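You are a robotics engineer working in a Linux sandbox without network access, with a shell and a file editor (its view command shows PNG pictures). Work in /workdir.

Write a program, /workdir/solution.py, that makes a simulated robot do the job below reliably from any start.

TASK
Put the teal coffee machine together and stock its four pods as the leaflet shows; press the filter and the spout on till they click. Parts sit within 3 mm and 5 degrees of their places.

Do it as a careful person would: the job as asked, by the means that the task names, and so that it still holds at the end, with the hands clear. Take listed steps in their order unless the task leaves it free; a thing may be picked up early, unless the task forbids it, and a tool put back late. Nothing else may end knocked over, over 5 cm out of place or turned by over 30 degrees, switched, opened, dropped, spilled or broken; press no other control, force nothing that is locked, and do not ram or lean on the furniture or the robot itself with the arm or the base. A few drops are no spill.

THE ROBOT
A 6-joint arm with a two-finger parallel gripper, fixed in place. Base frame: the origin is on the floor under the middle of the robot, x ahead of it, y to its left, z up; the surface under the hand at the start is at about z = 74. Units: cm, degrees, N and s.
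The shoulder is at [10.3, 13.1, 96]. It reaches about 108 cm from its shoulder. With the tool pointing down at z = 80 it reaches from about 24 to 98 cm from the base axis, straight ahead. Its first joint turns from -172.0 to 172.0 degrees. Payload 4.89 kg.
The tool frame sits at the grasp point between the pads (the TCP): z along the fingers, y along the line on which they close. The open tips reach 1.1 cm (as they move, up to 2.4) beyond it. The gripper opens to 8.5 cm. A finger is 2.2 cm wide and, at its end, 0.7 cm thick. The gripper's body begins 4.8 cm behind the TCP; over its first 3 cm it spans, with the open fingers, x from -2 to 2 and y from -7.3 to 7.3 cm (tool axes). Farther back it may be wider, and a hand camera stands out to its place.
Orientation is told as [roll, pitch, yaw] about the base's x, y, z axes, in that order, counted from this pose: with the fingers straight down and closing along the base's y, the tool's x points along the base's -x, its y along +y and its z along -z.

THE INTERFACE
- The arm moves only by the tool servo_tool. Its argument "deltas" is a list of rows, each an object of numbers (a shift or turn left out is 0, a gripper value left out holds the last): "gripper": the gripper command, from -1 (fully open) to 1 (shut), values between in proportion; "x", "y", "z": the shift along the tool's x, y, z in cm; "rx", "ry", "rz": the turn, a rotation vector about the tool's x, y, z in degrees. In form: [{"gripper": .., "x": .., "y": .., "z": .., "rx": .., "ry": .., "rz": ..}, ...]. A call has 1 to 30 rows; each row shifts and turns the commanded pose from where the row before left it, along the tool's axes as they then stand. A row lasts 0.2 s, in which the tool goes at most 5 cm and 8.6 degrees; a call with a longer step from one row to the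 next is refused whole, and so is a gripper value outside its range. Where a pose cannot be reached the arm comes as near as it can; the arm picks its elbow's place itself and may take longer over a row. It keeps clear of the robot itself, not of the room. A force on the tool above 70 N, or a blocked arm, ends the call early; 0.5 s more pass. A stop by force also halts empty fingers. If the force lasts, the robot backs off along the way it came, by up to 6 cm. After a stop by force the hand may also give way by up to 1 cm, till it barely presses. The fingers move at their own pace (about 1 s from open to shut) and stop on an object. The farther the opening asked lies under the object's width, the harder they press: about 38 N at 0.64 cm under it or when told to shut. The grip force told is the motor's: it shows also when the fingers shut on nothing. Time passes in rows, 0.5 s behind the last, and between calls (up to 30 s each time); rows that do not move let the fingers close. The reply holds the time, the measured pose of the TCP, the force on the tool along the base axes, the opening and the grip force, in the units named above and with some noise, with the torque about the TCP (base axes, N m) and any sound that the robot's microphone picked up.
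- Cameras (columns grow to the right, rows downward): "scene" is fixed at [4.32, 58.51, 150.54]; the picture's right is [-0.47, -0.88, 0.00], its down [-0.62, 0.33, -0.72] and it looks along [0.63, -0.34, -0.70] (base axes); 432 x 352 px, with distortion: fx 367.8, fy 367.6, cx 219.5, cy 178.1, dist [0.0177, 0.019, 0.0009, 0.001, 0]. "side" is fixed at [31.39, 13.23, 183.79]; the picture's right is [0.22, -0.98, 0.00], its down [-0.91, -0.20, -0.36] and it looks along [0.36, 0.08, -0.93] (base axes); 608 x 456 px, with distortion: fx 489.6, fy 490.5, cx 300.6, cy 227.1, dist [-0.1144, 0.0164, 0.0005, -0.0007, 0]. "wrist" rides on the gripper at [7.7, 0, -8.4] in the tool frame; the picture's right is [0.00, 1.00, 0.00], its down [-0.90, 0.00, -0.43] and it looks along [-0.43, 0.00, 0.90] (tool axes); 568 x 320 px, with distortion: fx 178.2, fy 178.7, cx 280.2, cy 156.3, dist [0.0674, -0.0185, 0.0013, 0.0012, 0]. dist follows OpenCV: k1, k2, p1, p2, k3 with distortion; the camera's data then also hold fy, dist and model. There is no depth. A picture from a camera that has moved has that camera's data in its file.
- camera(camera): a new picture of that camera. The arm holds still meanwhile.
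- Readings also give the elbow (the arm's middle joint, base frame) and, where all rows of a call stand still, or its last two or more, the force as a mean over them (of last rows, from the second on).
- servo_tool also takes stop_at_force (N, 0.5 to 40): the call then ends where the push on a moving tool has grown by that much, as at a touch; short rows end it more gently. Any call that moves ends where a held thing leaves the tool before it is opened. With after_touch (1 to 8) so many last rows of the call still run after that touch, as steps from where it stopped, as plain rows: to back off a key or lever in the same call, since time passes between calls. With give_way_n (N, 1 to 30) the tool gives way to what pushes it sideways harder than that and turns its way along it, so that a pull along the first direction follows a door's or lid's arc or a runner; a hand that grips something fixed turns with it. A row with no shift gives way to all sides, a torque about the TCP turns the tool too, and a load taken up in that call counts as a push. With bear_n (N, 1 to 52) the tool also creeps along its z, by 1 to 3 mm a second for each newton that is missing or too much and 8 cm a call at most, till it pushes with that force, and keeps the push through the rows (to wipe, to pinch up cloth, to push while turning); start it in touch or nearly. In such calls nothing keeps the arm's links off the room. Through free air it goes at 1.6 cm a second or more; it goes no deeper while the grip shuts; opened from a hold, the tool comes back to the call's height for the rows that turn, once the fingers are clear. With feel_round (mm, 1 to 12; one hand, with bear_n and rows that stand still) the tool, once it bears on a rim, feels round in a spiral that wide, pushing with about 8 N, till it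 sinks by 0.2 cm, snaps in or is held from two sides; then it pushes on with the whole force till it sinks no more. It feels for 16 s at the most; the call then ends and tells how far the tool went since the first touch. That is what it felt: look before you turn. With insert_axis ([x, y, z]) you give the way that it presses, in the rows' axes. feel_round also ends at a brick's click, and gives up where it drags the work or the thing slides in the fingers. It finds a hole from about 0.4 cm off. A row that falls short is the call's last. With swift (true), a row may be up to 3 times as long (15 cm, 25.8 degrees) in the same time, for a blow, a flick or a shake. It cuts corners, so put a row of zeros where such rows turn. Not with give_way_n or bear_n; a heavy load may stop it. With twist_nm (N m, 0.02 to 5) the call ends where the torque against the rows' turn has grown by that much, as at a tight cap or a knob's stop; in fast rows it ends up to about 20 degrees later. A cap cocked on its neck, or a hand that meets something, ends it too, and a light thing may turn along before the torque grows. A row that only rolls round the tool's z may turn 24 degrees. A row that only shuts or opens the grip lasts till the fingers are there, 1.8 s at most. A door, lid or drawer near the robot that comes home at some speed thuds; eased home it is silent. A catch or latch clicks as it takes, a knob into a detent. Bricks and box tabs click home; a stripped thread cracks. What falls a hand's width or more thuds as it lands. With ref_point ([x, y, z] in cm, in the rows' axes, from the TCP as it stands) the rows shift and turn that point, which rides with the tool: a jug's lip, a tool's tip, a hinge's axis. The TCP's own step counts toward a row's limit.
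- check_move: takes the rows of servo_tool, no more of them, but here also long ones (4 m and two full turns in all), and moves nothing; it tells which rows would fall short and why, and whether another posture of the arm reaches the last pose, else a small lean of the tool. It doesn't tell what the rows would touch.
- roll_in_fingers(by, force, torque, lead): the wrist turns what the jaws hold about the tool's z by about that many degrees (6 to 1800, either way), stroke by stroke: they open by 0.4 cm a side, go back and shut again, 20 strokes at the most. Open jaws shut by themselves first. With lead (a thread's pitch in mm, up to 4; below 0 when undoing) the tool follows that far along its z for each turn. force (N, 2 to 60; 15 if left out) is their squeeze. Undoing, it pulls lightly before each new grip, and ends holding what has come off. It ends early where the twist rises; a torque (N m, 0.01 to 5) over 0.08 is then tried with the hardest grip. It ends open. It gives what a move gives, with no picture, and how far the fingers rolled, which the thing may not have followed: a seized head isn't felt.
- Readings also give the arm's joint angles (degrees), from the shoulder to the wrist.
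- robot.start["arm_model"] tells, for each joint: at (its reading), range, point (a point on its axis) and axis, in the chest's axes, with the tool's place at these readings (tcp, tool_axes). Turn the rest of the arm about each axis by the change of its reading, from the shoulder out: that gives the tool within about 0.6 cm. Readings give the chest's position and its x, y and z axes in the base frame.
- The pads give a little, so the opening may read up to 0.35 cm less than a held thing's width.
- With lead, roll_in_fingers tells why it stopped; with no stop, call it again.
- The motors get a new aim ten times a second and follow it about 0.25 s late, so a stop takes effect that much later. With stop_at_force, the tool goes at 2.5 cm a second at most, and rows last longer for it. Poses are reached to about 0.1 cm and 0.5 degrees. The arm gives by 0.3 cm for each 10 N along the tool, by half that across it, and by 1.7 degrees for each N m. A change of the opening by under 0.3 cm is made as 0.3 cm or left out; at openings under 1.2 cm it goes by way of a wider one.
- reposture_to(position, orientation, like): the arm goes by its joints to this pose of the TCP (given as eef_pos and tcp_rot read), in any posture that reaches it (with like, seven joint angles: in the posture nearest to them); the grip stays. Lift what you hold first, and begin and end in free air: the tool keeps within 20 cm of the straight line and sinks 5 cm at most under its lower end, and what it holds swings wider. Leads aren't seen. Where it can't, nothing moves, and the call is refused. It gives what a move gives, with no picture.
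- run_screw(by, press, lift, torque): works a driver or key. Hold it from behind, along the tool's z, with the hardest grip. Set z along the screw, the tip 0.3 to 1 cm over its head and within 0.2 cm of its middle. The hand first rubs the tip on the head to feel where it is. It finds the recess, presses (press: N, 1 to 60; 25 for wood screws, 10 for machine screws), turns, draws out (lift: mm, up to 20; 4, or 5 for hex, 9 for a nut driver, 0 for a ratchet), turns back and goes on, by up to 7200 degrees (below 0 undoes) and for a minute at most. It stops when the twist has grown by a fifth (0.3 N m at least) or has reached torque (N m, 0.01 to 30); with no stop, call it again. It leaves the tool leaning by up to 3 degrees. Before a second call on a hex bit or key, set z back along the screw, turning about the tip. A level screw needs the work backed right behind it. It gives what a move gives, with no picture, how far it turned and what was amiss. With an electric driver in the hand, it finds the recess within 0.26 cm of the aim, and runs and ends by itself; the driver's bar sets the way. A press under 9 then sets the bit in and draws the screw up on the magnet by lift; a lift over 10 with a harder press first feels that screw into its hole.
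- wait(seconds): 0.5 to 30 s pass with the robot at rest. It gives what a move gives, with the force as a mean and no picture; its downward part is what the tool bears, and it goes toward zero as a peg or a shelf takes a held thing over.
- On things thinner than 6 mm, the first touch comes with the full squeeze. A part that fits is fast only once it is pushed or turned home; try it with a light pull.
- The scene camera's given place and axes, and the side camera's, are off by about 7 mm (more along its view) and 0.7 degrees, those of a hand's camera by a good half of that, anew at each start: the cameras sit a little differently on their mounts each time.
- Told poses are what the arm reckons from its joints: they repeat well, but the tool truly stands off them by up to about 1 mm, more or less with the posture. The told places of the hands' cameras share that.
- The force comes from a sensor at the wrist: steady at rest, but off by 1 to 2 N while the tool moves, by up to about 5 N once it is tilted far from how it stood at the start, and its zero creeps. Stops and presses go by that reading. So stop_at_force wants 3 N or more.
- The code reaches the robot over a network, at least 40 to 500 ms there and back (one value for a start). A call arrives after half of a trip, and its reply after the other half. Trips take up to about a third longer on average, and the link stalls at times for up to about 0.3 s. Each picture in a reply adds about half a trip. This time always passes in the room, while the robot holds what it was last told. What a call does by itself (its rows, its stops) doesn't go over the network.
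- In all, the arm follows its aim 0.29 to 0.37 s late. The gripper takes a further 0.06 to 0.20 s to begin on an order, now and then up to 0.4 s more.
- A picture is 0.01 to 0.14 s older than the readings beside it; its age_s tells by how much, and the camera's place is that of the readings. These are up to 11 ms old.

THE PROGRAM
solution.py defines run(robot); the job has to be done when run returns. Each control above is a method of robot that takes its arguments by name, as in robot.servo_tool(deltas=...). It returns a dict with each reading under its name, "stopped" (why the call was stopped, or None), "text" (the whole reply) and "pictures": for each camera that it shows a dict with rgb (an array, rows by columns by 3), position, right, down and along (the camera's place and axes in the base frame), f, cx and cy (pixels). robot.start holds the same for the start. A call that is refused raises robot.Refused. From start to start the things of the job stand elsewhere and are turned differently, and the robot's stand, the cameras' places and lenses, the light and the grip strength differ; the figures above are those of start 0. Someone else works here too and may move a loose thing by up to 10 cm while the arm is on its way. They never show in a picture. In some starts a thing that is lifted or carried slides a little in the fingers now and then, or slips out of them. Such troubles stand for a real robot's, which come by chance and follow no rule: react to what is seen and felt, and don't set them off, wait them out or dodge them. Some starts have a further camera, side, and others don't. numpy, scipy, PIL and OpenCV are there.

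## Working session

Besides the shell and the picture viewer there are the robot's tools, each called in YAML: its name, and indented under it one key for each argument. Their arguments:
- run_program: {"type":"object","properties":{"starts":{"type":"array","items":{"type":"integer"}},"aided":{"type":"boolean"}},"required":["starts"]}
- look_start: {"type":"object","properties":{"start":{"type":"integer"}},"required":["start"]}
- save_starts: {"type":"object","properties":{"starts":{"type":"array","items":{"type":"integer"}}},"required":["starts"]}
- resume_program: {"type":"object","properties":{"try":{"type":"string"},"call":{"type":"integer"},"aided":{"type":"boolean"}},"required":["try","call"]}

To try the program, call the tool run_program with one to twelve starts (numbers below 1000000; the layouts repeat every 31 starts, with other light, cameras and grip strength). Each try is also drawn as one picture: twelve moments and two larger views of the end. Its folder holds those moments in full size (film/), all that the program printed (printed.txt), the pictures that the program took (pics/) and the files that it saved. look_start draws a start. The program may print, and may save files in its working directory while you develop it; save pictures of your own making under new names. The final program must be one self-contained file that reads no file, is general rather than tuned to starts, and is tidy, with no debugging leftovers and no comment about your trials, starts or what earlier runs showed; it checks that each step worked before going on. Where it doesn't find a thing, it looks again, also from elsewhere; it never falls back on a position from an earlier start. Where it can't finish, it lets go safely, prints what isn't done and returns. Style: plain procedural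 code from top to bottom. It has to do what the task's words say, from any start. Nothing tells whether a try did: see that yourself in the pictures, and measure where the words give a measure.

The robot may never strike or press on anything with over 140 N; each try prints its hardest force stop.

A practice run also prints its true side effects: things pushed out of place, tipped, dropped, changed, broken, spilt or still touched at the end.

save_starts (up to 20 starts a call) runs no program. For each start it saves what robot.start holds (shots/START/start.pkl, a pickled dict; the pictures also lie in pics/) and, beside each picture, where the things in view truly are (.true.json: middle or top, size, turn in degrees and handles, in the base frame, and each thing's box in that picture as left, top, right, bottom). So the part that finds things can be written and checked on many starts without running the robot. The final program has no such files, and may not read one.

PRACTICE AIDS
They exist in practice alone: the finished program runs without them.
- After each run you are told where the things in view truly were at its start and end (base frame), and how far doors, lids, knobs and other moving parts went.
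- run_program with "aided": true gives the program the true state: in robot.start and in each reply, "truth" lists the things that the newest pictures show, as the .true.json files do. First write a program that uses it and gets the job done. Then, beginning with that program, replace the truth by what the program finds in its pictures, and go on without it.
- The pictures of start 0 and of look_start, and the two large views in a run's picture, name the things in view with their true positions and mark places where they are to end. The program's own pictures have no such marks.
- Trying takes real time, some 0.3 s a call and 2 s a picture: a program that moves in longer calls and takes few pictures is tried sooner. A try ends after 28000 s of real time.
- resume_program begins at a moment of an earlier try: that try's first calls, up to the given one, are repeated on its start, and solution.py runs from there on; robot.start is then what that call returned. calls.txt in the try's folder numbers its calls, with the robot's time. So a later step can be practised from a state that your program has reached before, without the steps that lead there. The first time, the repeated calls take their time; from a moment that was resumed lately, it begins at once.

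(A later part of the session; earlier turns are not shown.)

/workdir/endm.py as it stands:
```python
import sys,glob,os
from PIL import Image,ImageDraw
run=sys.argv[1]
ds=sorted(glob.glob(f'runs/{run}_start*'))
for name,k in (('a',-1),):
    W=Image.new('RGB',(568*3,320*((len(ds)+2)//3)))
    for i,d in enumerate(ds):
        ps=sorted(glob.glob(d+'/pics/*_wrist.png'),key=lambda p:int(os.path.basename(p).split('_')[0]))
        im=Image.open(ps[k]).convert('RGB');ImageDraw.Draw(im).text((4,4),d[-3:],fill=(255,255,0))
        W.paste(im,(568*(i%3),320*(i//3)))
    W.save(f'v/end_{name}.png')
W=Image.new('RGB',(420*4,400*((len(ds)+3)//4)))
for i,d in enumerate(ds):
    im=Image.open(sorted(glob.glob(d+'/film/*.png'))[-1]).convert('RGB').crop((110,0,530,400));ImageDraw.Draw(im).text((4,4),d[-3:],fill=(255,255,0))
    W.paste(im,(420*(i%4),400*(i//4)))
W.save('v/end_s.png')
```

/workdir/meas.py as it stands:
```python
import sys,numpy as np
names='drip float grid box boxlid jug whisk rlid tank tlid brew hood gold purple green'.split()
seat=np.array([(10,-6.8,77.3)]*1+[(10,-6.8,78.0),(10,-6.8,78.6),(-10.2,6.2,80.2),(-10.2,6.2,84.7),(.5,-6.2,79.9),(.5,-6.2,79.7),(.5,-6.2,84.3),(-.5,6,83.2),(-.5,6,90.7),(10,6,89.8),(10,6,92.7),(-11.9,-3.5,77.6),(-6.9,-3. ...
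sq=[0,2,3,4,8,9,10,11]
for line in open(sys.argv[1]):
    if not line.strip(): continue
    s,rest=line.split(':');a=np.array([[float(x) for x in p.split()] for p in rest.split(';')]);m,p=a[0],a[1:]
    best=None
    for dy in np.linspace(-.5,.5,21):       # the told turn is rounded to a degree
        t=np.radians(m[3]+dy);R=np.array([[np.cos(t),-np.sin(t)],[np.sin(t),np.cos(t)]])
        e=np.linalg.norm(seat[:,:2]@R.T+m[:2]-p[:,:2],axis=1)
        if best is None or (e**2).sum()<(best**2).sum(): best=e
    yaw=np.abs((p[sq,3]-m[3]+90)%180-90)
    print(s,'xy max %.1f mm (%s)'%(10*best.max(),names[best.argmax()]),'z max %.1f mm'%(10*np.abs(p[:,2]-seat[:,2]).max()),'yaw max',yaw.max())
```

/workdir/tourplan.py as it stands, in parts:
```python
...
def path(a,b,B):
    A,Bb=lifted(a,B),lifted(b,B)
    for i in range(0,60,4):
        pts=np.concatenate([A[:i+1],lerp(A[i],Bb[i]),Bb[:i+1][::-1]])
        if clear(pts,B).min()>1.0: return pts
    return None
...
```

View /workdir/v/end_s.png

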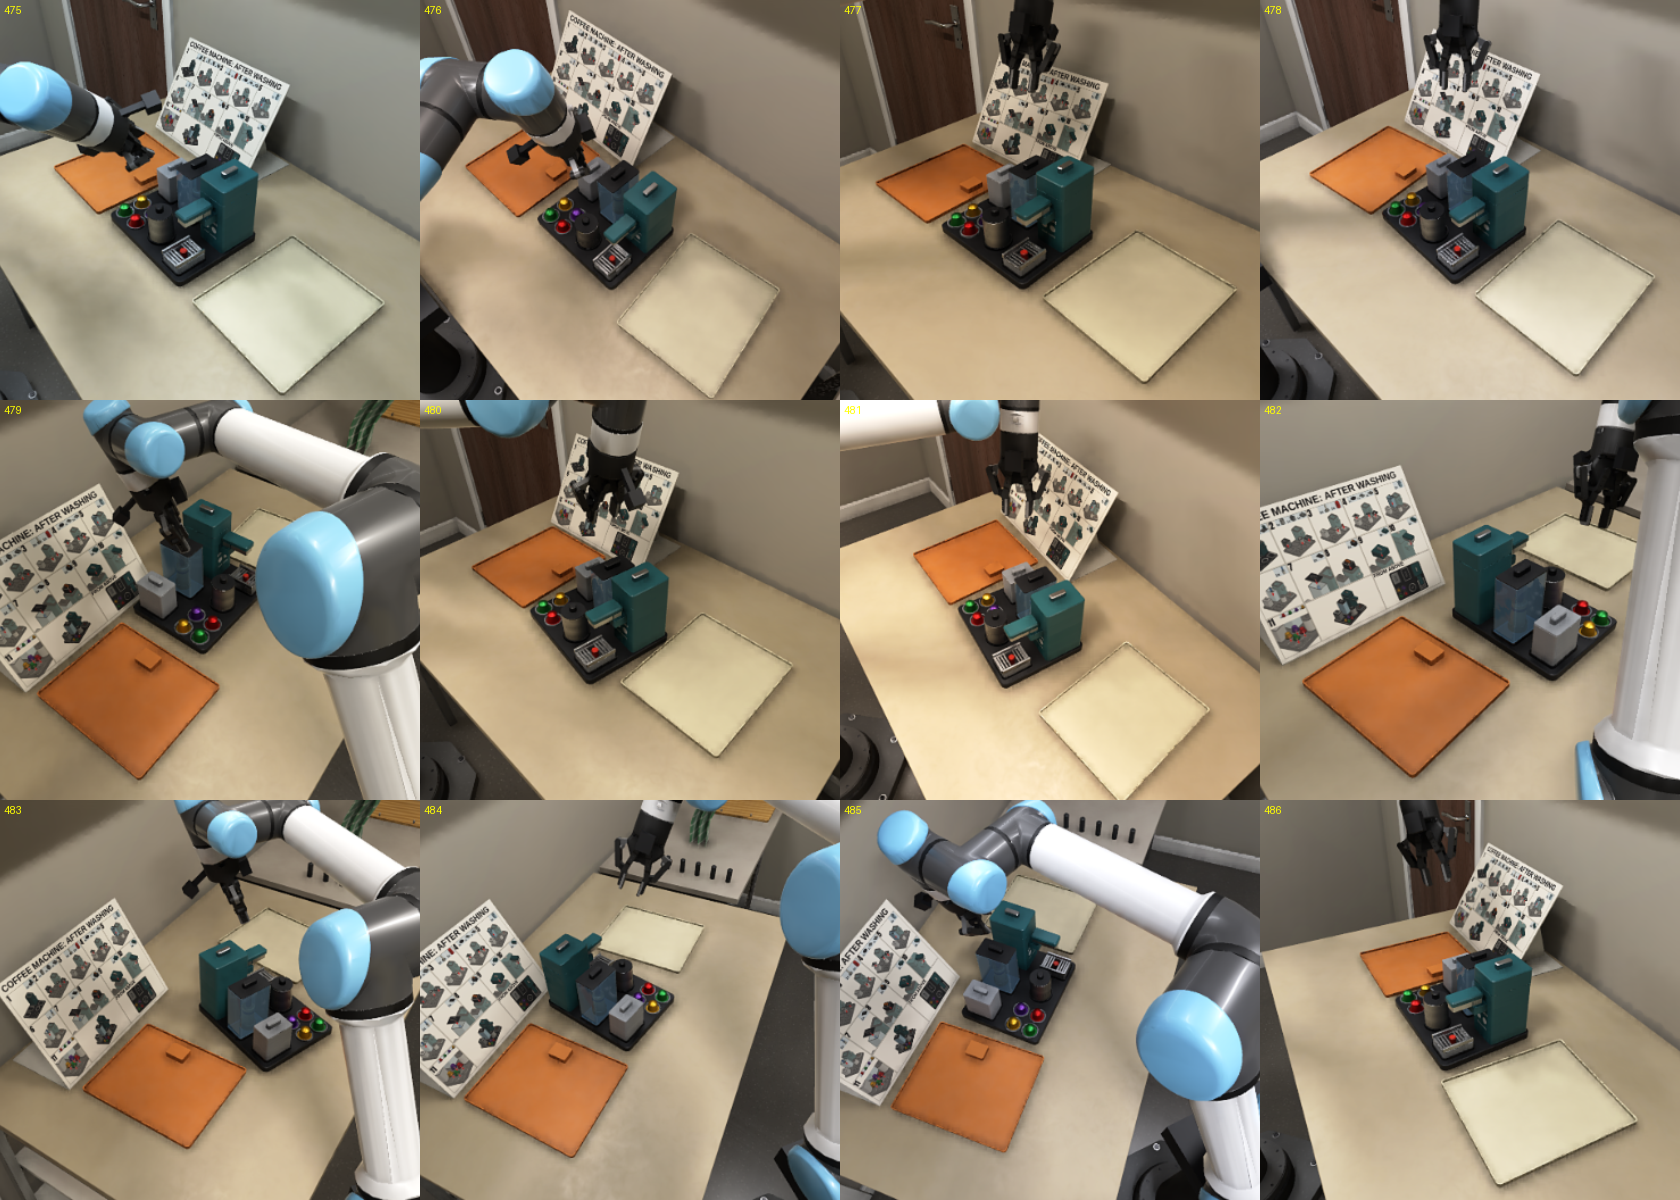

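run_program:
  starts: [487,488,489,490,491,492,493,494,495,496,497,498]

```text
start 487: the program ran to its end; ended at 1338 s after 473 calls; force stops 0; side effects: none; picture: runs/032_start487/film.png
truly, at the start (base frame, cm): teal coffee machine middle [78.3, 29.5, 82.5], turned -43.0 degrees; drip tray middle [55.0, 39.0, 75.5], turned 53.0 degrees; red float middle [49.4, 65.8, 75.4], turned -64.0 degrees; cup grid middle [43.5, 45.6, 75.3], turned -40.0 degrees; grey pod box middle [55.9, 63.6, 78.4], turned -45.0 degrees; grey box lid middle [61.9, 57.6, 75.5], turned -45.0 degrees; frother jug middle [49.5, 55.3, 78.1], turned -45.0 degrees; frother whisk middle [51.5, 48.2, 77.5], turned -38.0 degrees; round frother lid middle [68.1, 52.1, 75.6], turned -45.0 degrees; clear water tank middle [114.4, 5.0, 81.4], turned -53.0 degrees; black tank lid middle [104.4, -2.4, 75.5], turned -53.0 degrees; brew unit middle [104.7, 19.0, 77.7], turned -53.0 degrees; teal machine hood middle [96.4, 9.7, 76.9], turned -53.0 degrees; gold coffee pod middle [94.0, -3.3, 75.8], turned -53.0 degrees; purple coffee pod middle [86.8, 6.5, 75.8], turned -53.0 degrees; green coffee pod middle [97.7, -8.2, 75.8], turned -53.0 degrees
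truly, at the end (base frame, cm): teal coffee machine middle [78.3, 29.5, 82.5], turned -43.0 degrees; drip tray middle [80.9, 17.6, 77.3], turned 137.0 degrees; red float middle [80.9, 17.6, 78.0], turned -92.0 degrees; cup grid middle [80.9, 17.6, 78.6], turned -43.0 degrees; grey pod box middle [75.1, 41.0, 80.2], turned -43.0 degrees; grey box lid middle [75.1, 41.0, 84.7], turned -43.0 degrees; frother jug middle [74.5, 24.6, 79.9], turned -71.0 degrees; frother whisk middle [74.4, 24.7, 79.7], turned -63.0 degrees; round frother lid middle [74.5, 24.7, 84.3], turned -73.0 degrees; clear water tank middle [82.1, 34.1, 83.2], turned -43.0 degrees; black tank lid middle [82.0, 34.1, 90.7], turned -43.0 degrees; brew unit middle [89.8, 27.0, 89.8], turned -43.0 degrees; teal machine hood middle [89.7, 27.1, 92.7], turned -43.0 degrees; gold coffee pod middle [67.2, 35.2, 77.6], turned 8.0 degrees; purple coffee pod middle [70.9, 31.6, 77.6], turned -82.0 degrees; green coffee pod middle [63.9, 31.5, 77.6], turned -22.0 degrees
The machine is put together and stocked.

start 488: the program ran to its end; ended at 1362 s after 512 calls; force stops 0; side effects: none; picture: runs/032_start488/film.png
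truly, at the start (base frame, cm): teal coffee machine middle [69.5, 22.2, 82.5], turned -46.0 degrees; drip tray middle [42.7, 33.9, 75.5], turned -146.0 degrees; red float middle [38.8, 44.0, 75.8], turned -136.0 degrees; cup grid middle [31.9, 44.6, 75.2], turned -46.0 degrees; grey pod box middle [46.0, 58.8, 78.4], turned -46.0 degrees; grey box lid middle [50.1, 50.4, 75.5], turned 139.0 degrees; frother jug middle [38.8, 51.9, 78.1], turned -46.0 degrees; frother whisk middle [45.3, 42.2, 77.5], turned -131.0 degrees; round frother lid middle [58.0, 47.0, 75.6], turned -46.0 degrees; clear water tank middle [104.3, 0.4, 81.4], turned -45.0 degrees; black tank lid middle [95.5, -8.5, 75.5], turned -45.0 degrees; brew unit middle [92.6, 12.7, 77.7], turned -45.0 degrees; teal machine hood middle [85.8, 2.3, 76.9], turned -45.0 degrees; gold coffee pod middle [85.4, -10.8, 75.8], turned -45.0 degrees; purple coffee pod middle [93.1, -1.5, 75.8], turned 27.0 degrees; green coffee pod middle [89.7, -15.1, 75.8], turned -45.0 degrees
truly, at the end (base frame, cm): teal coffee machine middle [69.5, 22.2, 82.5], turned -46.0 degrees; drip tray middle [71.5, 10.3, 77.3], turned 134.0 degrees; red float middle [71.5, 10.3, 78.0], turned 147.0 degrees; cup grid middle [71.6, 10.3, 78.6], turned -46.0 degrees; grey pod box middle [67.0, 33.9, 80.2], turned -46.0 degrees; grey box lid middle [67.1, 33.9, 84.7], turned 134.0 degrees; frother jug middle [65.4, 17.6, 79.9], turned -91.0 degrees; frother whisk middle [65.3, 17.6, 79.7], turned -161.0 degrees; round frother lid middle [65.4, 17.6, 84.3], turned -77.0 degrees; clear water tank middle [73.5, 26.7, 83.2], turned -46.0 degrees; black tank lid middle [73.6, 26.7, 90.7], turned -46.0 degrees; brew unit middle [80.8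, 19.2, 89.8], turned -46.0 degrees; teal machine hood middle [80.8, 19.2, 92.7], turned -46.0 degrees; gold coffee pod middle [58.9, 28.4, 77.6], turned -13.0 degrees; purple coffee pod middle [62.3, 24.8, 77.6], turned 41.0 degrees; green coffee pod middle [55.2, 25.0, 77.6], turned -16.0 degrees
box lid: the box lid slipped out of the fingers; trying again
The machine is put together and stocked.

start 489: the program ran to its end; ended at 1141 s after 446 calls; force stops 0; side effects: none; picture: runs/032_start489/film.png
truly, at the start (base frame, cm): teal coffee machine middle [63.1, -11.7, 82.5], turned 180.0 degrees; drip tray middle [55.1, 18.0, 75.5], turned -157.0 degrees; red float middle [47.7, 23.4, 75.4], turned -174.0 degrees; cup grid middle [54.5, 30.0, 75.2], turned -90.0 degrees; grey pod box middle [74.5, 30.5, 78.4], turned -90.0 degrees; grey box lid middle [74.5, 22.0, 75.5], turned -90.0 degrees; frother jug middle [64.5, 30.5, 78.1], turned -90.0 degrees; frother whisk middle [62.9, 20.7, 77.5], turned -168.0 degrees; round frother lid middle [75.0, 13.7, 75.6], turned -90.0 degrees; clear water tank middle [73.8, -45.4, 81.4], turned -146.0 degrees; black tank lid middle [63.7, -48.0, 75.6], turned -8.0 degrees; brew unit middle [74.5, -31.5, 77.7], turned -90.0 degrees; teal machine hood middle [62.3, -34.0, 76.9], turned -90.0 degrees; gold coffee pod middle [52.7, -43.0, 75.8], turned -90.0 degrees; purple coffee pod middle [51.5, -32.8, 75.8], turned 18.0 degrees; green coffee pod middle [52.7, -49.1, 75.8], turned -90.0 degrees
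truly, at the end (base frame, cm): teal coffee machine middle [63.1, -11.7, 82.5], turned 180.0 degrees; drip tray middle [53.1, -4.8, 77.3], turned 180.0 degrees; red float middle [53.1, -4.7, 78.0], turned -171.0 degrees; cup grid middle [53.0, -4.8, 78.6], turned 180.0 degrees; grey pod box middle [73.2, -18.0, 80.2], turned -180.0 degrees; grey box lid middle [73.2, -18.1, 84.7], turned -180.0 degrees; frother jug middle [62.6, -5.5, 79.9], turned -120.0 degrees; frother whisk middle [62.6, -5.5, 79.7], turned 162.0 degrees; round frother lid middle [62.6, -5.6, 84.3], turned -106.0 degrees; clear water tank middle [63.5, -17.7, 83.2], turned 180.0 degrees; black tank lid middle [63.5, -17.6, 90.7], turned -1.0 degrees; brew unit middle [53.0, -17.6, 89.8], turned -180.0 degrees; teal machine hood middle [53.1, -17.6, 92.7], turned 0.0 degrees; gold coffee pod middle [75.0, -8.3, 77.6], turned -61.0 degrees; purple coffee pod middle [70.0, -8.2, 77.6], turned 2.0 degrees; green coffee pod middle [75.0, -3.3, 77.6], turned -45.0 degrees
The machine is put together and stocked.

start 490: the program ran to its end; ended at 1271 s after 454 calls; force stops 0; side effects: none; picture: runs/032_start490/film.png
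truly, at the start (base frame, cm): teal coffee machine middle [69.7, 29.0, 82.5], turned -38.0 degrees; drip tray middle [42.6, 40.0, 75.5], turned 41.0 degrees; red float middle [55.8, 59.8, 75.8], turned -35.0 degrees; cup grid middle [35.0, 49.1, 75.2], turned -45.0 degrees; grey pod box middle [48.8, 63.6, 78.4], turned -45.0 degrees; grey box lid middle [51.2, 54.6, 75.5], turned -51.0 degrees; frother jug middle [41.7, 56.6, 78.1], turned -45.0 degrees; frother whisk middle [45.3, 48.5, 77.5], turned 88.0 degrees; round frother lid middle [61.0, 52.1, 75.6], turned -45.0 degrees; clear water tank middle [105.9, 5.0, 81.4], turned -40.0 degrees; black tank lid middle [95.1, -2.7, 75.5], turned 76.0 degrees; brew unit middle [93.3, 16.4, 77.7], turned -40.0 degrees; teal machine hood middle [87.3, 5.5, 76.9], turned -40.0 degrees; gold coffee pod middle [88.0, -7.7, 75.8], turned -40.0 degrees; purple coffee pod middle [78.7, 0.2, 75.8], turned -40.0 degrees; green coffee pod middle [92.5, -13.4, 75.8], turned 12.0 degrees
truly, at the end (base frame, cm): teal coffee machine middle [69.7, 29.0, 82.5], turned -38.0 degrees; drip tray middle [73.4, 17.5, 77.3], turned -38.0 degrees; red float middle [73.4, 17.4, 78.0], turned -27.0 degrees; cup grid middle [73.3, 17.5, 78.6], turned -38.0 degrees; grey pod box middle [65.5, 40.0, 80.2], turned -38.0 degrees; grey box lid middle [65.4, 40.0, 84.7], turned -38.0 degrees; frother jug middle [66.3, 23.8, 79.9], turned -83.0 degrees; frother whisk middle [66.4, 23.8, 79.7], turned 65.0 degrees; round frother lid middle [66.2, 23.8, 84.3], turned -68.0 degrees; clear water tank middle [73.0, 34.0, 83.2], turned -38.0 degrees; black tank lid middle [73.0, 34.0, 90.7], turned 142.0 degrees; brew unit middle [81.3, 27.5,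 89.8], turned -38.0 degrees; teal machine hood middle [81.2, 27.4, 92.7], turned -38.0 degrees; gold coffee pod middle [58.3, 33.6, 77.6], turned -4.0 degrees; purple coffee pod middle [62.1, 30.5, 77.6], turned 56.0 degrees; green coffee pod middle [55.2, 29.6, 77.6], turned 41.0 degrees
The machine is put together and stocked.

start 491: the program ran to its end; ended at 1266 s after 447 calls; force stops 0; side effects: none; picture: runs/032_start491/film.png
truly, at the start (base frame, cm): teal coffee machine middle [65.6, 24.5, 82.5], turned -40.0 degrees; drip tray middle [40.8, 36.6, 75.5], turned -44.0 degrees; red float middle [31.6, 39.3, 75.8], turned 79.0 degrees; cup grid middle [35.8, 43.5, 75.2], turned 47.0 degrees; grey pod box middle [42.6, 62.7, 78.4], turned -44.0 degrees; grey box lid middle [48.7, 56.8, 75.5], turned -44.0 degrees; frother jug middle [35.7, 55.5, 78.1], turned -44.0 degrees; frother whisk middle [40.2, 48.8, 77.5], turned -106.0 degrees; round frother lid middle [55.0, 51.4, 75.6], turned -44.0 degrees; clear water tank middle [100.8, 3.9, 81.4], turned -45.0 degrees; black tank lid middle [91.9, -5.0, 75.5], turned -45.0 degrees; brew unit middle [89.0, 13.6, 77.7], turned -48.0 degrees; teal machine hood middle [82.2, 5.9, 76.9], turned -45.0 degrees; gold coffee pod middle [89.5, -16.9, 75.4], turned -174.0 degrees; purple coffee pod middle [73.2, 1.3, 75.8], turned -45.0 degrees; green coffee pod middle [108.0, 2.0, 75.4], turned 44.0 degrees
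truly, at the end (base frame, cm): teal coffee machine middle [65.6, 24.5, 82.5], turned -40.0 degrees; drip tray middle [69.0, 12.9, 77.3], turned -40.0 degrees; red float middle [69.0, 12.8, 78.0], turned 55.0 degrees; cup grid middle [69.0, 12.8, 78.6], turned 140.0 degrees; grey pod box middle [61.7, 35.8, 80.2], turned -40.0 degrees; grey box lid middle [61.7, 35.7, 84.7], turned -40.0 degrees; frother jug middle [62.1, 19.5, 79.9], turned -82.0 degrees; frother whisk middle [62.1, 19.5, 79.7], turned -146.0 degrees; round frother lid middle [62.1, 19.4, 84.3], turned -68.0 degrees; clear water tank middle [69.0, 29.4, 83.2], turned -40.0 degrees; black tank lid middle [69.0, 29.4, 90.7], turned -40.0 degrees; brew unit middle [77.2, 22.8, 89.8], turned -39.0 degrees; teal machine hood middle [77.1, 22.7, 92.7], turned -40.0 degrees; gold coffee pod middle [54.3, 29.5, 77.6], turned -138.0 degrees; purple coffee pod middle [58.1, 26.1, 77.6], turned -70.0 degrees; green coffee pod middle [51.1, 25.5, 77.6], turned 64.0 degrees
The machine is put together and stocked.

start 492: the program ran to its end; ended at 1450 s after 520 calls; force stops 0; side effects: none; picture: runs/032_start492/film.png
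truly, at the start (base frame, cm): teal coffee machine middle [54.7, -36.0, 82.5], turned -171.0 degrees; drip tray middle [46.5, -9.4, 75.5], turned -95.0 degrees; red float middle [57.6, 1.3, 75.8], turned 162.0 degrees; cup grid middle [47.9, 6.8, 75.2], turned -95.0 degrees; grey pod box middle [67.9, 5.6, 78.4], turned -95.0 degrees; grey box lid middle [67.1, -2.9, 75.5], turned -95.0 degrees; frother jug middle [57.9, 6.5, 78.1], turned -95.0 degrees; frother whisk middle [50.8, -0.4, 77.5], turned -124.0 degrees; round frother lid middle [66.9, -11.2, 75.6], turned -95.0 degrees; clear water tank middle [69.0, -73.5, 81.4], turned -90.0 degrees; black tank lid middle [57.0, -69.2, 75.5], turned 89.0 degrees; brew unit middle [69.5, -56.5, 77.7], turned -90.0 degrees; teal machine hood middle [57.3, -59.0, 76.9], turned -90.0 degrees; gold coffee pod middle [61.0, -75.6, 75.8], turned 178.0 degrees; purple coffee pod middle [47.7, -55.9, 75.8], turned -90.0 degrees; green coffee pod middle [47.7, -74.1, 75.8], turned -90.0 degrees
truly, at the end (base frame, cm): teal coffee machine middle [54.7, -36.0, 82.5], turned -171.0 degrees; drip tray middle [43.8, -30.9, 77.3], turned -171.0 degrees; red float middle [43.9, -30.9, 78.0], turned 171.0 degrees; cup grid middle [43.9, -30.8, 78.6], turned -171.0 degrees; grey pod box middle [65.7, -40.5, 80.2], turned -171.0 degrees; grey box lid middle [65.8, -40.4, 84.7], turned -171.0 degrees; frother jug middle [53.3, -29.9, 79.9], turned -124.0 degrees; frother whisk middle [53.3, -29.9, 79.7], turned -159.0 degrees; round frother lid middle [53.3, -30.0, 84.3], turned -117.0 degrees; clear water tank middle [56.2, -41.8, 83.2], turned -171.0 degrees; black tank lid middle [56.1, -41.8, 90.7], turned -171.0 degrees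; brew unit middle [45.8, -43.4, 89.8], turned -171.0 degrees; teal machine hood middle [45.7, -43.5, 92.7], turned -171.0 degrees; gold coffee pod middle [65.9, -30.7, 77.6], turned -158.0 degrees; purple coffee pod middle [61.0, -31.4, 77.6], turned -111.0 degrees; green coffee pod middle [65.2, -25.8, 77.6], turned -51.0 degrees
drip tray: the drip tray slipped out of the fingers; trying again
jug: the jug slipped out of the fingers; trying again
cup grid: the cup grid slipped out of the fingers; trying again
The machine is put together and stocked.

start 493: the program ran to its end; ended at 1528 s after 515 calls; force stops 0; side effects: none; picture: runs/032_start493/film.png
truly, at the start (base frame, cm): teal coffee machine middle [54.9, -39.9, 82.5], turned -168.0 degrees; drip tray middle [47.8, -16.9, 75.5], turned -89.0 degrees; red float middle [69.1, 6.1, 75.4], turned -162.0 degrees; cup grid middle [46.2, -4.4, 75.2], turned -8.0 degrees; grey pod box middle [67.5, 0.3, 78.4], turned -89.0 degrees; grey box lid middle [67.7, -8.2, 75.5], turned -89.0 degrees; frother jug middle [57.6, -3.2, 78.1], turned -179.0 degrees; frother whisk middle [58.0, -11.9, 77.5], turned -88.0 degrees; round frother lid middle [68.3, -16.5, 75.6], turned -89.0 degrees; clear water tank middle [69.3, -76.1, 81.4], turned 65.0 degrees; black tank lid middle [56.9, -79.0, 75.5], turned -93.0 degrees; brew unit middle [70.8, -62.7, 77.7], turned -93.0 degrees; teal machine hood middle [58.5, -64.6, 76.9], turned -93.0 degrees; gold coffee pod middle [47.5, -74.1, 75.8], turned 81.0 degrees; purple coffee pod middle [49.2, -59.8, 75.8], turned -125.0 degrees; green coffee pod middle [48.8, -80.2, 75.8], turned -93.0 degrees
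truly, at the end (base frame, cm): teal coffee machine middle [54.8, -39.8, 82.5], turned -168.0 degrees; drip tray middle [43.5, -35.2, 77.3], turned -168.0 degrees; red float middle [43.5, -35.3, 78.0], turned -134.0 degrees; cup grid middle [43.5, -35.2, 78.6], turned 12.0 degrees; grey pod box middle [66.0, -43.7, 80.2], turned -168.0 degrees; grey box lid middle [66.0, -43.7, 84.7], turned -168.0 degrees; frother jug middle [52.9, -33.8, 79.9], turned 154.0 degrees; frother whisk middle [53.0, -33.9, 79.7], turned -106.0 degrees; round frother lid middle [53.0, -33.8, 84.3], turned -106.0 degrees; clear water tank middle [56.6, -45.6, 83.2], turned 12.0 degrees; black tank lid middle [56.5, -45.5, 90.7], turned -168.0 degrees; brew unit middle [46.3, -47.7, 89.8], turned -168.0 degrees; teal machine hood middle [46.3, -47.8, 92.7], turned -168.0 degrees; gold coffee pod middle [65.7, -33.9, 77.6], turned 108.0 degrees; purple coffee pod middle [60.7, -34.9, 77.6], turned -53.0 degrees; green coffee pod middle [64.6, -29.1, 77.6], turned -65.0 degrees
float: the float is no longer where it was; trying again
The machine is put together and stocked.

start 494: the program ran to its end; ended at 1237 s after 453 calls; force stops 0; side effects: none; picture: runs/032_start494/film.png
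truly, at the start (base frame, cm): teal coffee machine middle [67.3, 19.1, 82.5], turned -44.0 degrees; drip tray middle [46.5, 30.5, 75.5], turned -45.0 degrees; red float middle [37.8, 29.6, 75.4], turned -69.0 degrees; cup grid middle [35.0, 42.1, 75.2], turned -45.0 degrees; grey pod box middle [48.8, 56.6, 78.4], turned -45.0 degrees; grey box lid middle [54.8, 50.6, 75.5], turned -45.0 degrees; frother jug middle [41.7, 49.5, 78.1], turned -45.0 degrees; frother whisk middle [39.5, 36.8, 77.5], turned 34.0 degrees; round frother lid middle [61.0, 45.0, 75.6], turned -45.0 degrees; clear water tank middle [104.3, 0.4, 81.4], turned -45.0 degrees; black tank lid middle [95.5, -8.5, 75.5], turned -45.0 degrees; brew unit middle [92.5, 11.5, 77.7], turned 39.0 degrees; teal machine hood middle [84.5, 4.1, 76.9], turned -39.0 degrees; gold coffee pod middle [100.3, 5.7, 75.8], turned 112.0 degrees; purple coffee pod middle [76.8, -2.2, 75.8], turned -45.0 degrees; green coffee pod middle [96.2, -17.0, 75.4], turned 133.0 degrees
truly, at the end (base frame, cm): teal coffee machine middle [67.3, 19.1, 82.5], turned -44.0 degrees; drip tray middle [69.8, 7.3, 77.3], turned -44.0 degrees; red float middle [69.8, 7.3, 78.0], turned -128.0 degrees; cup grid middle [69.8, 7.3, 78.6], turned -44.0 degrees; grey pod box middle [64.1, 30.6, 80.2], turned -44.0 degrees; grey box lid middle [64.1, 30.5, 84.7], turned -44.0 degrees; frother jug middle [63.4, 14.3, 79.9], turned -90.0 degrees; frother whisk middle [63.5, 14.3, 79.7], turned 6.0 degrees; round frother lid middle [63.5, 14.3, 84.3], turned -74.0 degrees; clear water tank middle [71.1, 23.9, 83.2], turned -44.0 degrees; black tank lid middle [71.1, 23.8, 90.7], turned -44.0 degrees; brew unit middle [78.7, 16.6,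 89.8], turned -43.0 degrees; teal machine hood middle [78.6, 16.5, 92.7], turned -43.0 degrees; gold coffee pod middle [56.3, 24.8, 77.6], turned 129.0 degrees; purple coffee pod middle [59.8, 21.4, 77.6], turned -29.0 degrees; green coffee pod middle [52.7, 21.1, 77.6], turned 166.0 degrees
The machine is put together and stocked.

start 495: the program ran to its end; ended at 1268 s after 477 calls; force stops 0; side effects: none; picture: runs/032_start495/film.png
truly, at the start (base frame, cm): teal coffee machine middle [70.4, 29.5, 82.5], turned -49.0 degrees; drip tray middle [40.6, 42.2, 75.5], turned -47.0 degrees; red float middle [48.2, 44.9, 75.8], turned 51.0 degrees; cup grid middle [33.8, 47.6, 75.2], turned -45.0 degrees; grey pod box middle [47.6, 62.1, 78.4], turned -45.0 degrees; grey box lid middle [53.6, 56.1, 75.5], turned -45.0 degrees; frother jug middle [40.5, 55.0, 78.1], turned -45.0 degrees; frother whisk middle [46.2, 49.3, 77.5], turned -45.0 degrees; round frother lid middle [59.8, 50.5, 75.6], turned -45.0 degrees; clear water tank middle [104.1, 6.9, 81.4], turned -38.0 degrees; black tank lid middle [96.4, -2.9, 75.5], turned -38.0 degrees; brew unit middle [91.0, 17.8, 77.7], turned -38.0 degrees; teal machine hood middle [85.4, 6.6, 76.9], turned -38.0 degrees; gold coffee pod middle [86.6, -6.5, 75.8], turned -38.0 degrees; purple coffee pod middle [77.1, 1.0, 75.8], turned -38.0 degrees; green coffee pod middle [91.4, -10.2, 75.8], turned -38.0 degrees
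truly, at the end (base frame, cm): teal coffee machine middle [67.8, 25.4, 82.5], turned -51.0 degrees; drip tray middle [68.8, 13.4, 77.3], turned -51.0 degrees; red float middle [68.7, 13.4, 78.0], turned -44.0 degrees; cup grid middle [68.8, 13.4, 78.6], turned -51.0 degrees; grey pod box middle [66.1, 37.1, 80.2], turned -51.0 degrees; grey box lid middle [66.1, 37.2, 84.7], turned -51.0 degrees; frother jug middle [63.3, 21.1, 79.9], turned -82.0 degrees; frother whisk middle [63.2, 21.1, 79.7], turned -81.0 degrees; round frother lid middle [63.3, 21.0, 84.3], turned -68.0 degrees; clear water tank middle [72.1, 29.5, 83.2], turned -51.0 degrees; black tank lid middle [72.0, 29.4, 90.7], turned -51.0 degrees; brew unit middle [78.7, 21.4, 89.8], turned -51.0 degrees; teal machine hood middle [78.8, 21.4, 92.7], turned -51.0 degrees; gold coffee pod middle [57.5, 32.4, 77.6], turned 1.0 degrees; purple coffee pod middle [60.7, 28.5, 77.6], turned -29.0 degrees; green coffee pod middle [53.6, 29.3, 77.6], turned 2.0 degrees
The machine is put together and stocked.

start 496: the program ran to its end; ended at 1712 s after 550 calls; force stops 0; side effects: none; picture: runs/032_start496/film.png
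truly, at the start (base frame, cm): teal coffee machine middle [71.4, 16.7, 82.5], turned 130.0 degrees; drip tray middle [50.1, 27.0, 75.5], turned -45.0 degrees; red float middle [40.5, 50.0, 75.4], turned 172.0 degrees; cup grid middle [40.9, 34.9, 75.3], turned -96.0 degrees; grey pod box middle [52.3, 53.0, 78.4], turned -45.0 degrees; grey box lid middle [58.3, 47.0, 75.5], turned -45.0 degrees; frother jug middle [45.3, 46.0, 78.1], turned -45.0 degrees; frother whisk middle [52.3, 37.1, 77.5], turned -18.0 degrees; round frother lid middle [64.6, 41.5, 75.6], turned -45.0 degrees; clear water tank middle [107.8, -3.2, 81.4], turned -45.0 degrees; black tank lid middle [97.8, -8.7, 75.5], turned 55.0 degrees; brew unit middle [96.2, 9.2, 77.7], turned -45.0 degrees; teal machine hood middle [89.3, -1.2, 76.9], turned -45.0 degrees; gold coffee pod middle [99.6, 0.7, 75.8], turned -134.0 degrees; purple coffee pod middle [88.5, -14.6, 75.8], turned 165.0 degrees; green coffee pod middle [93.2, -18.7, 75.8], turned -45.0 degrees
truly, at the end (base frame, cm): teal coffee machine middle [71.4, 16.7, 82.5], turned 130.0 degrees; drip tray middle [70.2, 28.8, 77.3], turned -50.0 degrees; red float middle [70.2, 28.8, 78.0], turned -178.0 degrees; cup grid middle [70.2, 28.9, 78.6], turned -50.0 degrees; grey pod box middle [73.1, 4.9, 80.2], turned -50.0 degrees; grey box lid middle [73.1, 4.9, 84.7], turned -50.0 degrees; frother jug middle [75.8, 21.1, 79.9], turned -66.0 degrees; frother whisk middle [75.8, 21.1, 79.7], turned -28.0 degrees; round frother lid middle [75.8, 21.1, 84.3], turned -65.0 degrees; clear water tank middle [67.1, 12.5, 83.2], turned -50.0 degrees; black tank lid middle [67.1, 12.6, 90.7], turned 130.0 degrees; brew unit middle [60.3,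 20.5, 89.8], turned -50.0 degrees; teal machine hood middle [60.4, 20.6, 92.7], turned -50.0 degrees; gold coffee pod middle [81.8, 9.8, 77.6], turned -109.0 degrees; purple coffee pod middle [78.5, 13.7, 77.6], turned 175.0 degrees; green coffee pod middle [85.4, 13.1, 77.6], turned -19.0 degrees
box lid: the box lid is no longer where it was; trying again
spout: the spout does not go in; trying again
The machine is put together and stocked.

start 497: the program ran to its end; ended at 1233 s after 454 calls; force stops 0; side effects: none; picture: runs/032_start497/film.png
truly, at the start (base frame, cm): teal coffee machine middle [70.5, 15.7, 82.5], turned 34.0 degrees; drip tray middle [50.1, 27.0, 75.5], turned -45.0 degrees; red float middle [34.4, 44.0, 75.4], turned 104.0 degrees; cup grid middle [46.4, 35.8, 75.2], turned -136.0 degrees; grey pod box middle [52.3, 53.0, 78.4], turned -45.0 degrees; grey box lid middle [58.3, 47.0, 75.5], turned -45.0 degrees; frother jug middle [45.3, 46.0, 78.1], turned -45.0 degrees; frother whisk middle [52.0, 42.1, 77.5], turned 154.0 degrees; round frother lid middle [66.2, 42.6, 75.6], turned -151.0 degrees; clear water tank middle [112.1, -5.9, 81.4], turned -48.0 degrees; black tank lid middle [101.0, -12.3, 75.5], turned 15.0 degrees; brew unit middle [101.0, 7.0, 77.7], turned -48.0 degrees; teal machine hood middle [93.7, -3.0, 76.9], turned -48.0 degrees; gold coffee pod middle [92.6, -16.2, 75.8], turned -48.0 degrees; purple coffee pod middle [84.5, -7.2, 75.8], turned -48.0 degrees; green coffee pod middle [96.7, -20.7, 75.8], turned -48.0 degrees
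truly, at the end (base frame, cm): teal coffee machine middle [70.5, 15.7, 82.5], turned 34.0 degrees; drip tray middle [82.6, 15.7, 77.3], turned 35.0 degrees; red float middle [82.6, 15.7, 78.0], turned -11.0 degrees; cup grid middle [82.7, 15.7, 78.6], turned 35.0 degrees; grey pod box middle [58.5, 15.0, 80.2], turned -145.0 degrees; grey box lid middle [58.4, 15.0, 84.7], turned -145.0 degrees; frother jug middle [74.4, 10.8, 79.9], turned -85.0 degrees; frother whisk middle [74.3, 10.9, 79.7], turned 129.0 degrees; round frother lid middle [74.3, 10.7, 84.3], turned -176.0 degrees; clear water tank middle [66.7, 20.4, 83.2], turned 34.0 degrees; black tank lid middle [66.7, 20.4, 90.7], turned 34.0 degrees; brew unit middle [75.2, 26.3, 89.8], turned 34.0 degrees; teal machine hood middle [75.4, 26.4, 92.7], turned 34.0 degrees; gold coffee pod middle [62.6, 6.1, 77.6], turned -28.0 degrees; purple coffee pod middle [66.8, 8.9, 77.6], turned 61.0 degrees; green coffee pod middle [65.5, 1.9, 77.6], turned -44.0 degrees
The machine is put together and stocked.

start 498: the program ran to its end; ended at 1456 s after 494 calls; force stops 0; side effects: none; picture: runs/032_start498/film.png
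truly, at the start (base frame, cm): teal coffee machine middle [73.4, 23.1, 82.5], turned -44.0 degrees; drip tray middle [47.6, 36.8, 75.5], turned -43.0 degrees; red float middle [49.0, 52.4, 75.8], turned -36.0 degrees; cup grid middle [35.8, 48.0, 75.2], turned -43.0 degrees; grey pod box middle [49.2, 62.9, 78.4], turned -43.0 degrees; grey box lid middle [55.4, 57.1, 75.5], turned -43.0 degrees; frother jug middle [42.3, 55.7, 78.1], turned -43.0 degrees; frother whisk middle [44.7, 47.1, 77.5], turned -145.0 degrees; round frother lid middle [61.7, 51.7, 75.6], turned -43.0 degrees; clear water tank middle [111.9, 5.9, 81.4], turned -31.0 degrees; black tank lid middle [105.5, -4.8, 75.5], turned -31.0 degrees; brew unit middle [97.5, 15.1, 77.7], turned -31.0 degrees; teal machine hood middle [93.4, 3.3, 76.9], turned -31.0 degrees; gold coffee pod middle [96.5, -16.5, 75.4], turned 89.0 degrees; purple coffee pod middle [85.8, -3.3, 75.8], turned -31.0 degrees; green coffee pod middle [102.9, 4.9, 75.8], turned 51.0 degrees
truly, at the end (base frame, cm): teal coffee machine middle [73.4, 23.1, 82.5], turned -44.0 degrees; drip tray middle [76.0, 11.3, 77.3], turned -44.0 degrees; red float middle [75.9, 11.3, 78.0], turned -79.0 degrees; cup grid middle [76.0, 11.3, 78.6], turned -44.0 degrees; grey pod box middle [70.3, 34.7, 80.2], turned -44.0 degrees; grey box lid middle [70.3, 34.6, 84.7], turned -44.0 degrees; frother jug middle [69.5, 18.3, 79.9], turned -90.0 degrees; frother whisk middle [69.6, 18.3, 79.7], turned 142.0 degrees; round frother lid middle [69.5, 18.3, 84.3], turned -72.0 degrees; clear water tank middle [77.2, 27.9, 83.2], turned -44.0 degrees; black tank lid middle [77.1, 27.9, 90.7], turned -44.0 degrees; brew unit middle [84.8,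 20.5, 89.8], turned -44.0 degrees; teal machine hood middle [84.8, 20.6, 92.7], turned -44.0 degrees; gold coffee pod middle [62.5, 28.8, 77.6], turned 121.0 degrees; purple coffee pod middle [66.1, 25.4, 77.6], turned 63.0 degrees; green coffee pod middle [59.0, 25.3, 77.6], turned 67.0 degrees
whisk: the whisk slipped out of the fingers; trying again
purple pod: the purple pod is no longer where it was; trying again
The machine is put together and stocked.
```

```bash
cd /workdir && cat > end032.txt <<'EOF'
487:78.3 29.5 82.5 -43;80.9 17.6 77.3 137;80.9 17.6 78.0 0;80.9 17.6 78.6 -43;75.1 41.0 80.2 -43;75.1 41.0 84.7 -43;74.5 24.6 79.9 0;74.4 24.7 79.7 0;74.5 24.7 84.3 0;82.1 34.1 83.2 -43;82.0 34.1 90.7 -43;89.8 27.0 89.8 -43;89.7 27.1 92.7 -43;67.2 35.2 77.6 0;70.9 31.6 77.6 0;63.9 31.5 77.6 0
488:69.5 22.2 82.5 -46;71.5 10.3 77.3 134;71.5 10.3 78.0 0;71.6 10.3 78.6 -46;67.0 33.9 80.2 -46;67.1 33.9 84.7 134;65.4 17.6 79.9 0;65.3 17.6 79.7 0;65.4 17.6 84.3 0;73.5 26.7 83.2 -46;73.6 26.7 90.7 -46;80.8 19.2 89.8 -46;80.8 19.2 92.7 -46;58.9 28.4 77.6 0;62.3 24.8 77.6 0;55.2 25.0 77.6 0
489:63.1 -11.7 82.5 180;53.1 -4.8 77.3 180;53.1 -4.7 78.0 0;53.0 -4.8 78.6 180;73.2 -18.0 80.2 -180;73.2 -18.1 84.7 -180;62.6 -5.5 79.9 0;62.6 -5.5 79.7 0;62.6 -5.6 84.3 0;63.5 -17.7 83.2 180;63.5 -17.6 90.7 -1;53.0 -17.6 89.8 -180;53.1 -17.6 92.7 0;75.0 -8.3 77.6 0;70.0 -8.2 77.6 0;75.0 -3.3 77.6 0
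490:69.7 29.0 82.5 -38;73.4 17.5 77.3 -38;73.4 17.4 78.0 0;73.3 17.5 78.6 -38;65.5 40.0 80.2 -38;65.4 40.0 84.7 -38;66.3 23.8 79.9 0;66.4 23.8 79.7 0;66.2 23.8 84.3 0;73.0 34.0 83.2 -38;73.0 34.0 90.7 142;81.3 27.5 89.8 -38;81.2 27.4 92.7 -38;58.3 33.6 77.6 0;62.1 30.5 77.6 0;55.2 29.6 77.6 0
491:65.6 24.5 82.5 -40;69.0 12.9 77.3 -40;69.0 12.8 78.0 0;69.0 12.8 78.6 140;61.7 35.8 80.2 -40;61.7 35.7 84.7 -40;62.1 19.5 79.9 0;62.1 19.5 79.7 0;62.1 19.4 84.3 0;69.0 29.4 83.2 -40;69.0 29.4 90.7 -40;77.2 22.8 89.8 -39;77.1 22.7 92.7 -40;54.3 29.5 77.6 0;58.1 26.1 77.6 0;51.1 25.5 77.6 0
492:54.7 -36.0 82.5 -171;43.8 -30.9 77.3 -171;43.9 -30.9 78.0 0;43.9 -30.8 78.6 -171;65.7 -40.5 80.2 -171;65.8 -40.4 84.7 -171;53.3 -29.9 79.9 0;53.3 -29.9 79.7 0;53.3 -30.0 84.3 0;56.2 -41.8 83.2 -171;56.1 -41.8 90.7 -171;45.8 -43.4 89.8 -171;45.7 -43.5 92.7 -171;65.9 -30.7 77.6 0;61.0 -31.4 77.6 0;65.2 -25.8 77.6 0
493:54.8 -39.8 82.5 -168;43.5 -35.2 77.3 -168;43.5 -35.3 78.0 0;43.5 -35.2 78.6 12;66.0 -43.7 80.2 -168;66.0 -43.7 84.7 -168;52.9 -33.8 79.9 0;53.0 -33.9 79.7 0;53.0 -33.8 84.3 0;56.6 -45.6 83.2 12;56.5 -45.5 90.7 -168;46.3 -47.7 89.8 -168;46.3 -47.8 92.7 -168;65.7 -33.9 77.6 0;60.7 -34.9 77.6 0;64.6 -29.1 77.6 0
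494:67.3 19.1 82.5 -44;69.8 7.3 77.3 -44;69.8 7.3 78.0 0;69.8 7.3 78.6 -44;64.1 30.6 80.2 -44;64.1 30.5 84.7 -44;63.4 14.3 79.9 0;63.5 14.3 79.7 0;63.5 14.3 84.3 0;71.1 23.9 83.2 -44;71.1 23.8 90.7 -44;78.7 16.6 89.8 -43;78.6 16.5 92.7 -43;56.3 24.8 77.6 0;59.8 21.4 77.6 0;52.7 21.1 77.6 0
495:67.8 25.4 82.5 -51;68.8 13.4 77.3 -51;68.7 13.4 78.0 0;68.8 13.4 78.6 -51;66.1 37.1 80.2 -51;66.1 37.2 84.7 -51;63.3 21.1 79.9 0;63.2 21.1 79.7 0;63.3 21.0 84.3 0;72.1 29.5 83.2 -51;72.0 29.4 90.7 -51;78.7 21.4 89.8 -51;78.8 21.4 92.7 -51;57.5 32.4 77.6 0;60.7 28.5 77.6 0;53.6 29.3 77.6 0
496:71.4 16.7 82.5 130;70.2 28.8 77.3 -50;70.2 28.8 78.0 0;70.2 28.9 78.6 -50;73.1 4.9 80.2 -50;73.1 4.9 84.7 -50;75.8 21.1 79.9 0;75.8 21.1 79.7 0;75.8 21.1 84.3 0;67.1 12.5 83.2 -50;67.1 12.6 90.7 130;60.3 20.5 89.8 -50;60.4 20.6 92.7 -50;81.8 9.8 77.6 0;78.5 13.7 77.6 0;85.4 13.1 77.6 0
497:70.5 15.7 82.5 34;82.6 15.7 77.3 35;82.6 15.7 78.0 0;82.7 15.7 78.6 35;58.5 15.0 80.2 -145;58.4 15.0 84.7 -145;74.4 10.8 79.9 0;74.3 10.9 79.7 0;74.3 10.7 84.3 0;66.7 20.4 83.2 34;66.7 20.4 90.7 34;75.2 26.3 89.8 34;75.4 26.4 92.7 34;62.6 6.1 77.6 0;66.8 8.9 77.6 0;65.5 1.9 77.6 0
498:73.4 23.1 82.5 -44;76.0 11.3 77.3 -44;75.9 11.3 78.0 0;76.0 11.3 78.6 -44;70.3 34.7 80.2 -44;70.3 34.6 84.7 -44;69.5 18.3 79.9 0;69.6 18.3 79.7 0;69.5 18.3 84.3 0;77.2 27.9 83.2 -44;77.1 27.9 90.7 -44;84.8 20.5 89.8 -44;84.8 20.6 92.7 -44;62.5 28.8 77.6 0;66.1 25.4 77.6 0;59.0 25.3 77.6 0
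EOF
python3 meas.py end032.txt; python3 endm.py 032
python3 - <<'EOF'
import glob,os
from PIL import Image,ImageDraw
def pics(d): return sorted(glob.glob(f'/workdir/runs/{d}/pics/*_wrist.png'),key=lambda p:int(os.path.basename(p).split('_')[0]))
a=[p for p in pics('030_start467') if int(os.path.basename(p).split('_')[0])>336][:3]
b=pics('032_start496')[-3:]
W=Image.new('RGB',(568*3,640))
for i,p in enumerate(a+b):
    im=Image.open(p).convert('RGB');ImageDraw.Draw(im).text((4,4),p.split('start')[1],fill=(255,255,0));W.paste(im,(568*(i%3),320*(i//3)))
W.save('/workdir/v/a.png')
EOF
cat runs/03[012]_*/printed.txt | sed -E 's/^[a-z ]+: //; s/the (drip tray|jug|pod box|float|whisk|cup grid|round lid|box lid|tank lid|tank|filter|brew unit|hood|spout|[a-z]+ pod)/X/' | sort | uniq -c | sort -rn; echo tries with slips: $(grep -l slipped runs/03[012]_*/printed.txt | wc -l); cmp solution.py runs/032_start498/solution.py && echo unchanged
```

```text
487 xy max 1.2 mm (tlid) z max 0.0 mm yaw max 0.0
488 xy max 1.5 mm (boxlid) z max 0.0 mm yaw max 0.0
489 xy max 1.6 mm (grid) z max 0.0 mm yaw max 1.0
490 xy max 2.0 mm (boxlid) z max 0.0 mm yaw max 0.0
491 xy max 1.5 mm (gold) z max 0.0 mm yaw max 1.0
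492 xy max 1.6 mm (boxlid) z max 0.0 mm yaw max 0.0
493 xy max 1.2 mm (green) z max 0.0 mm yaw max 0.0
494 xy max 1.4 mm (boxlid) z max 0.0 mm yaw max 1.0
495 xy max 2.2 mm (tlid) z max 0.0 mm yaw max 0.0
496 xy max 1.8 mm (green) z max 0.0 mm yaw max 0.0
497 xy max 2.0 mm (rlid) z max 0.0 mm yaw max 1.0
498 xy max 1.5 mm (green) z max 0.0 mm yaw max 0.0
     36 The machine is put together and stocked.
     21 X slipped out of the fingers; trying again
      6 X is no longer where it was; trying again
      3 the fingers did not close on X; trying again
      2 the fingers met something on their way to X; trying again
      2 X does not go in; trying again
      1 there is no way to X; trying again
tries with slips: 12
unchanged
```

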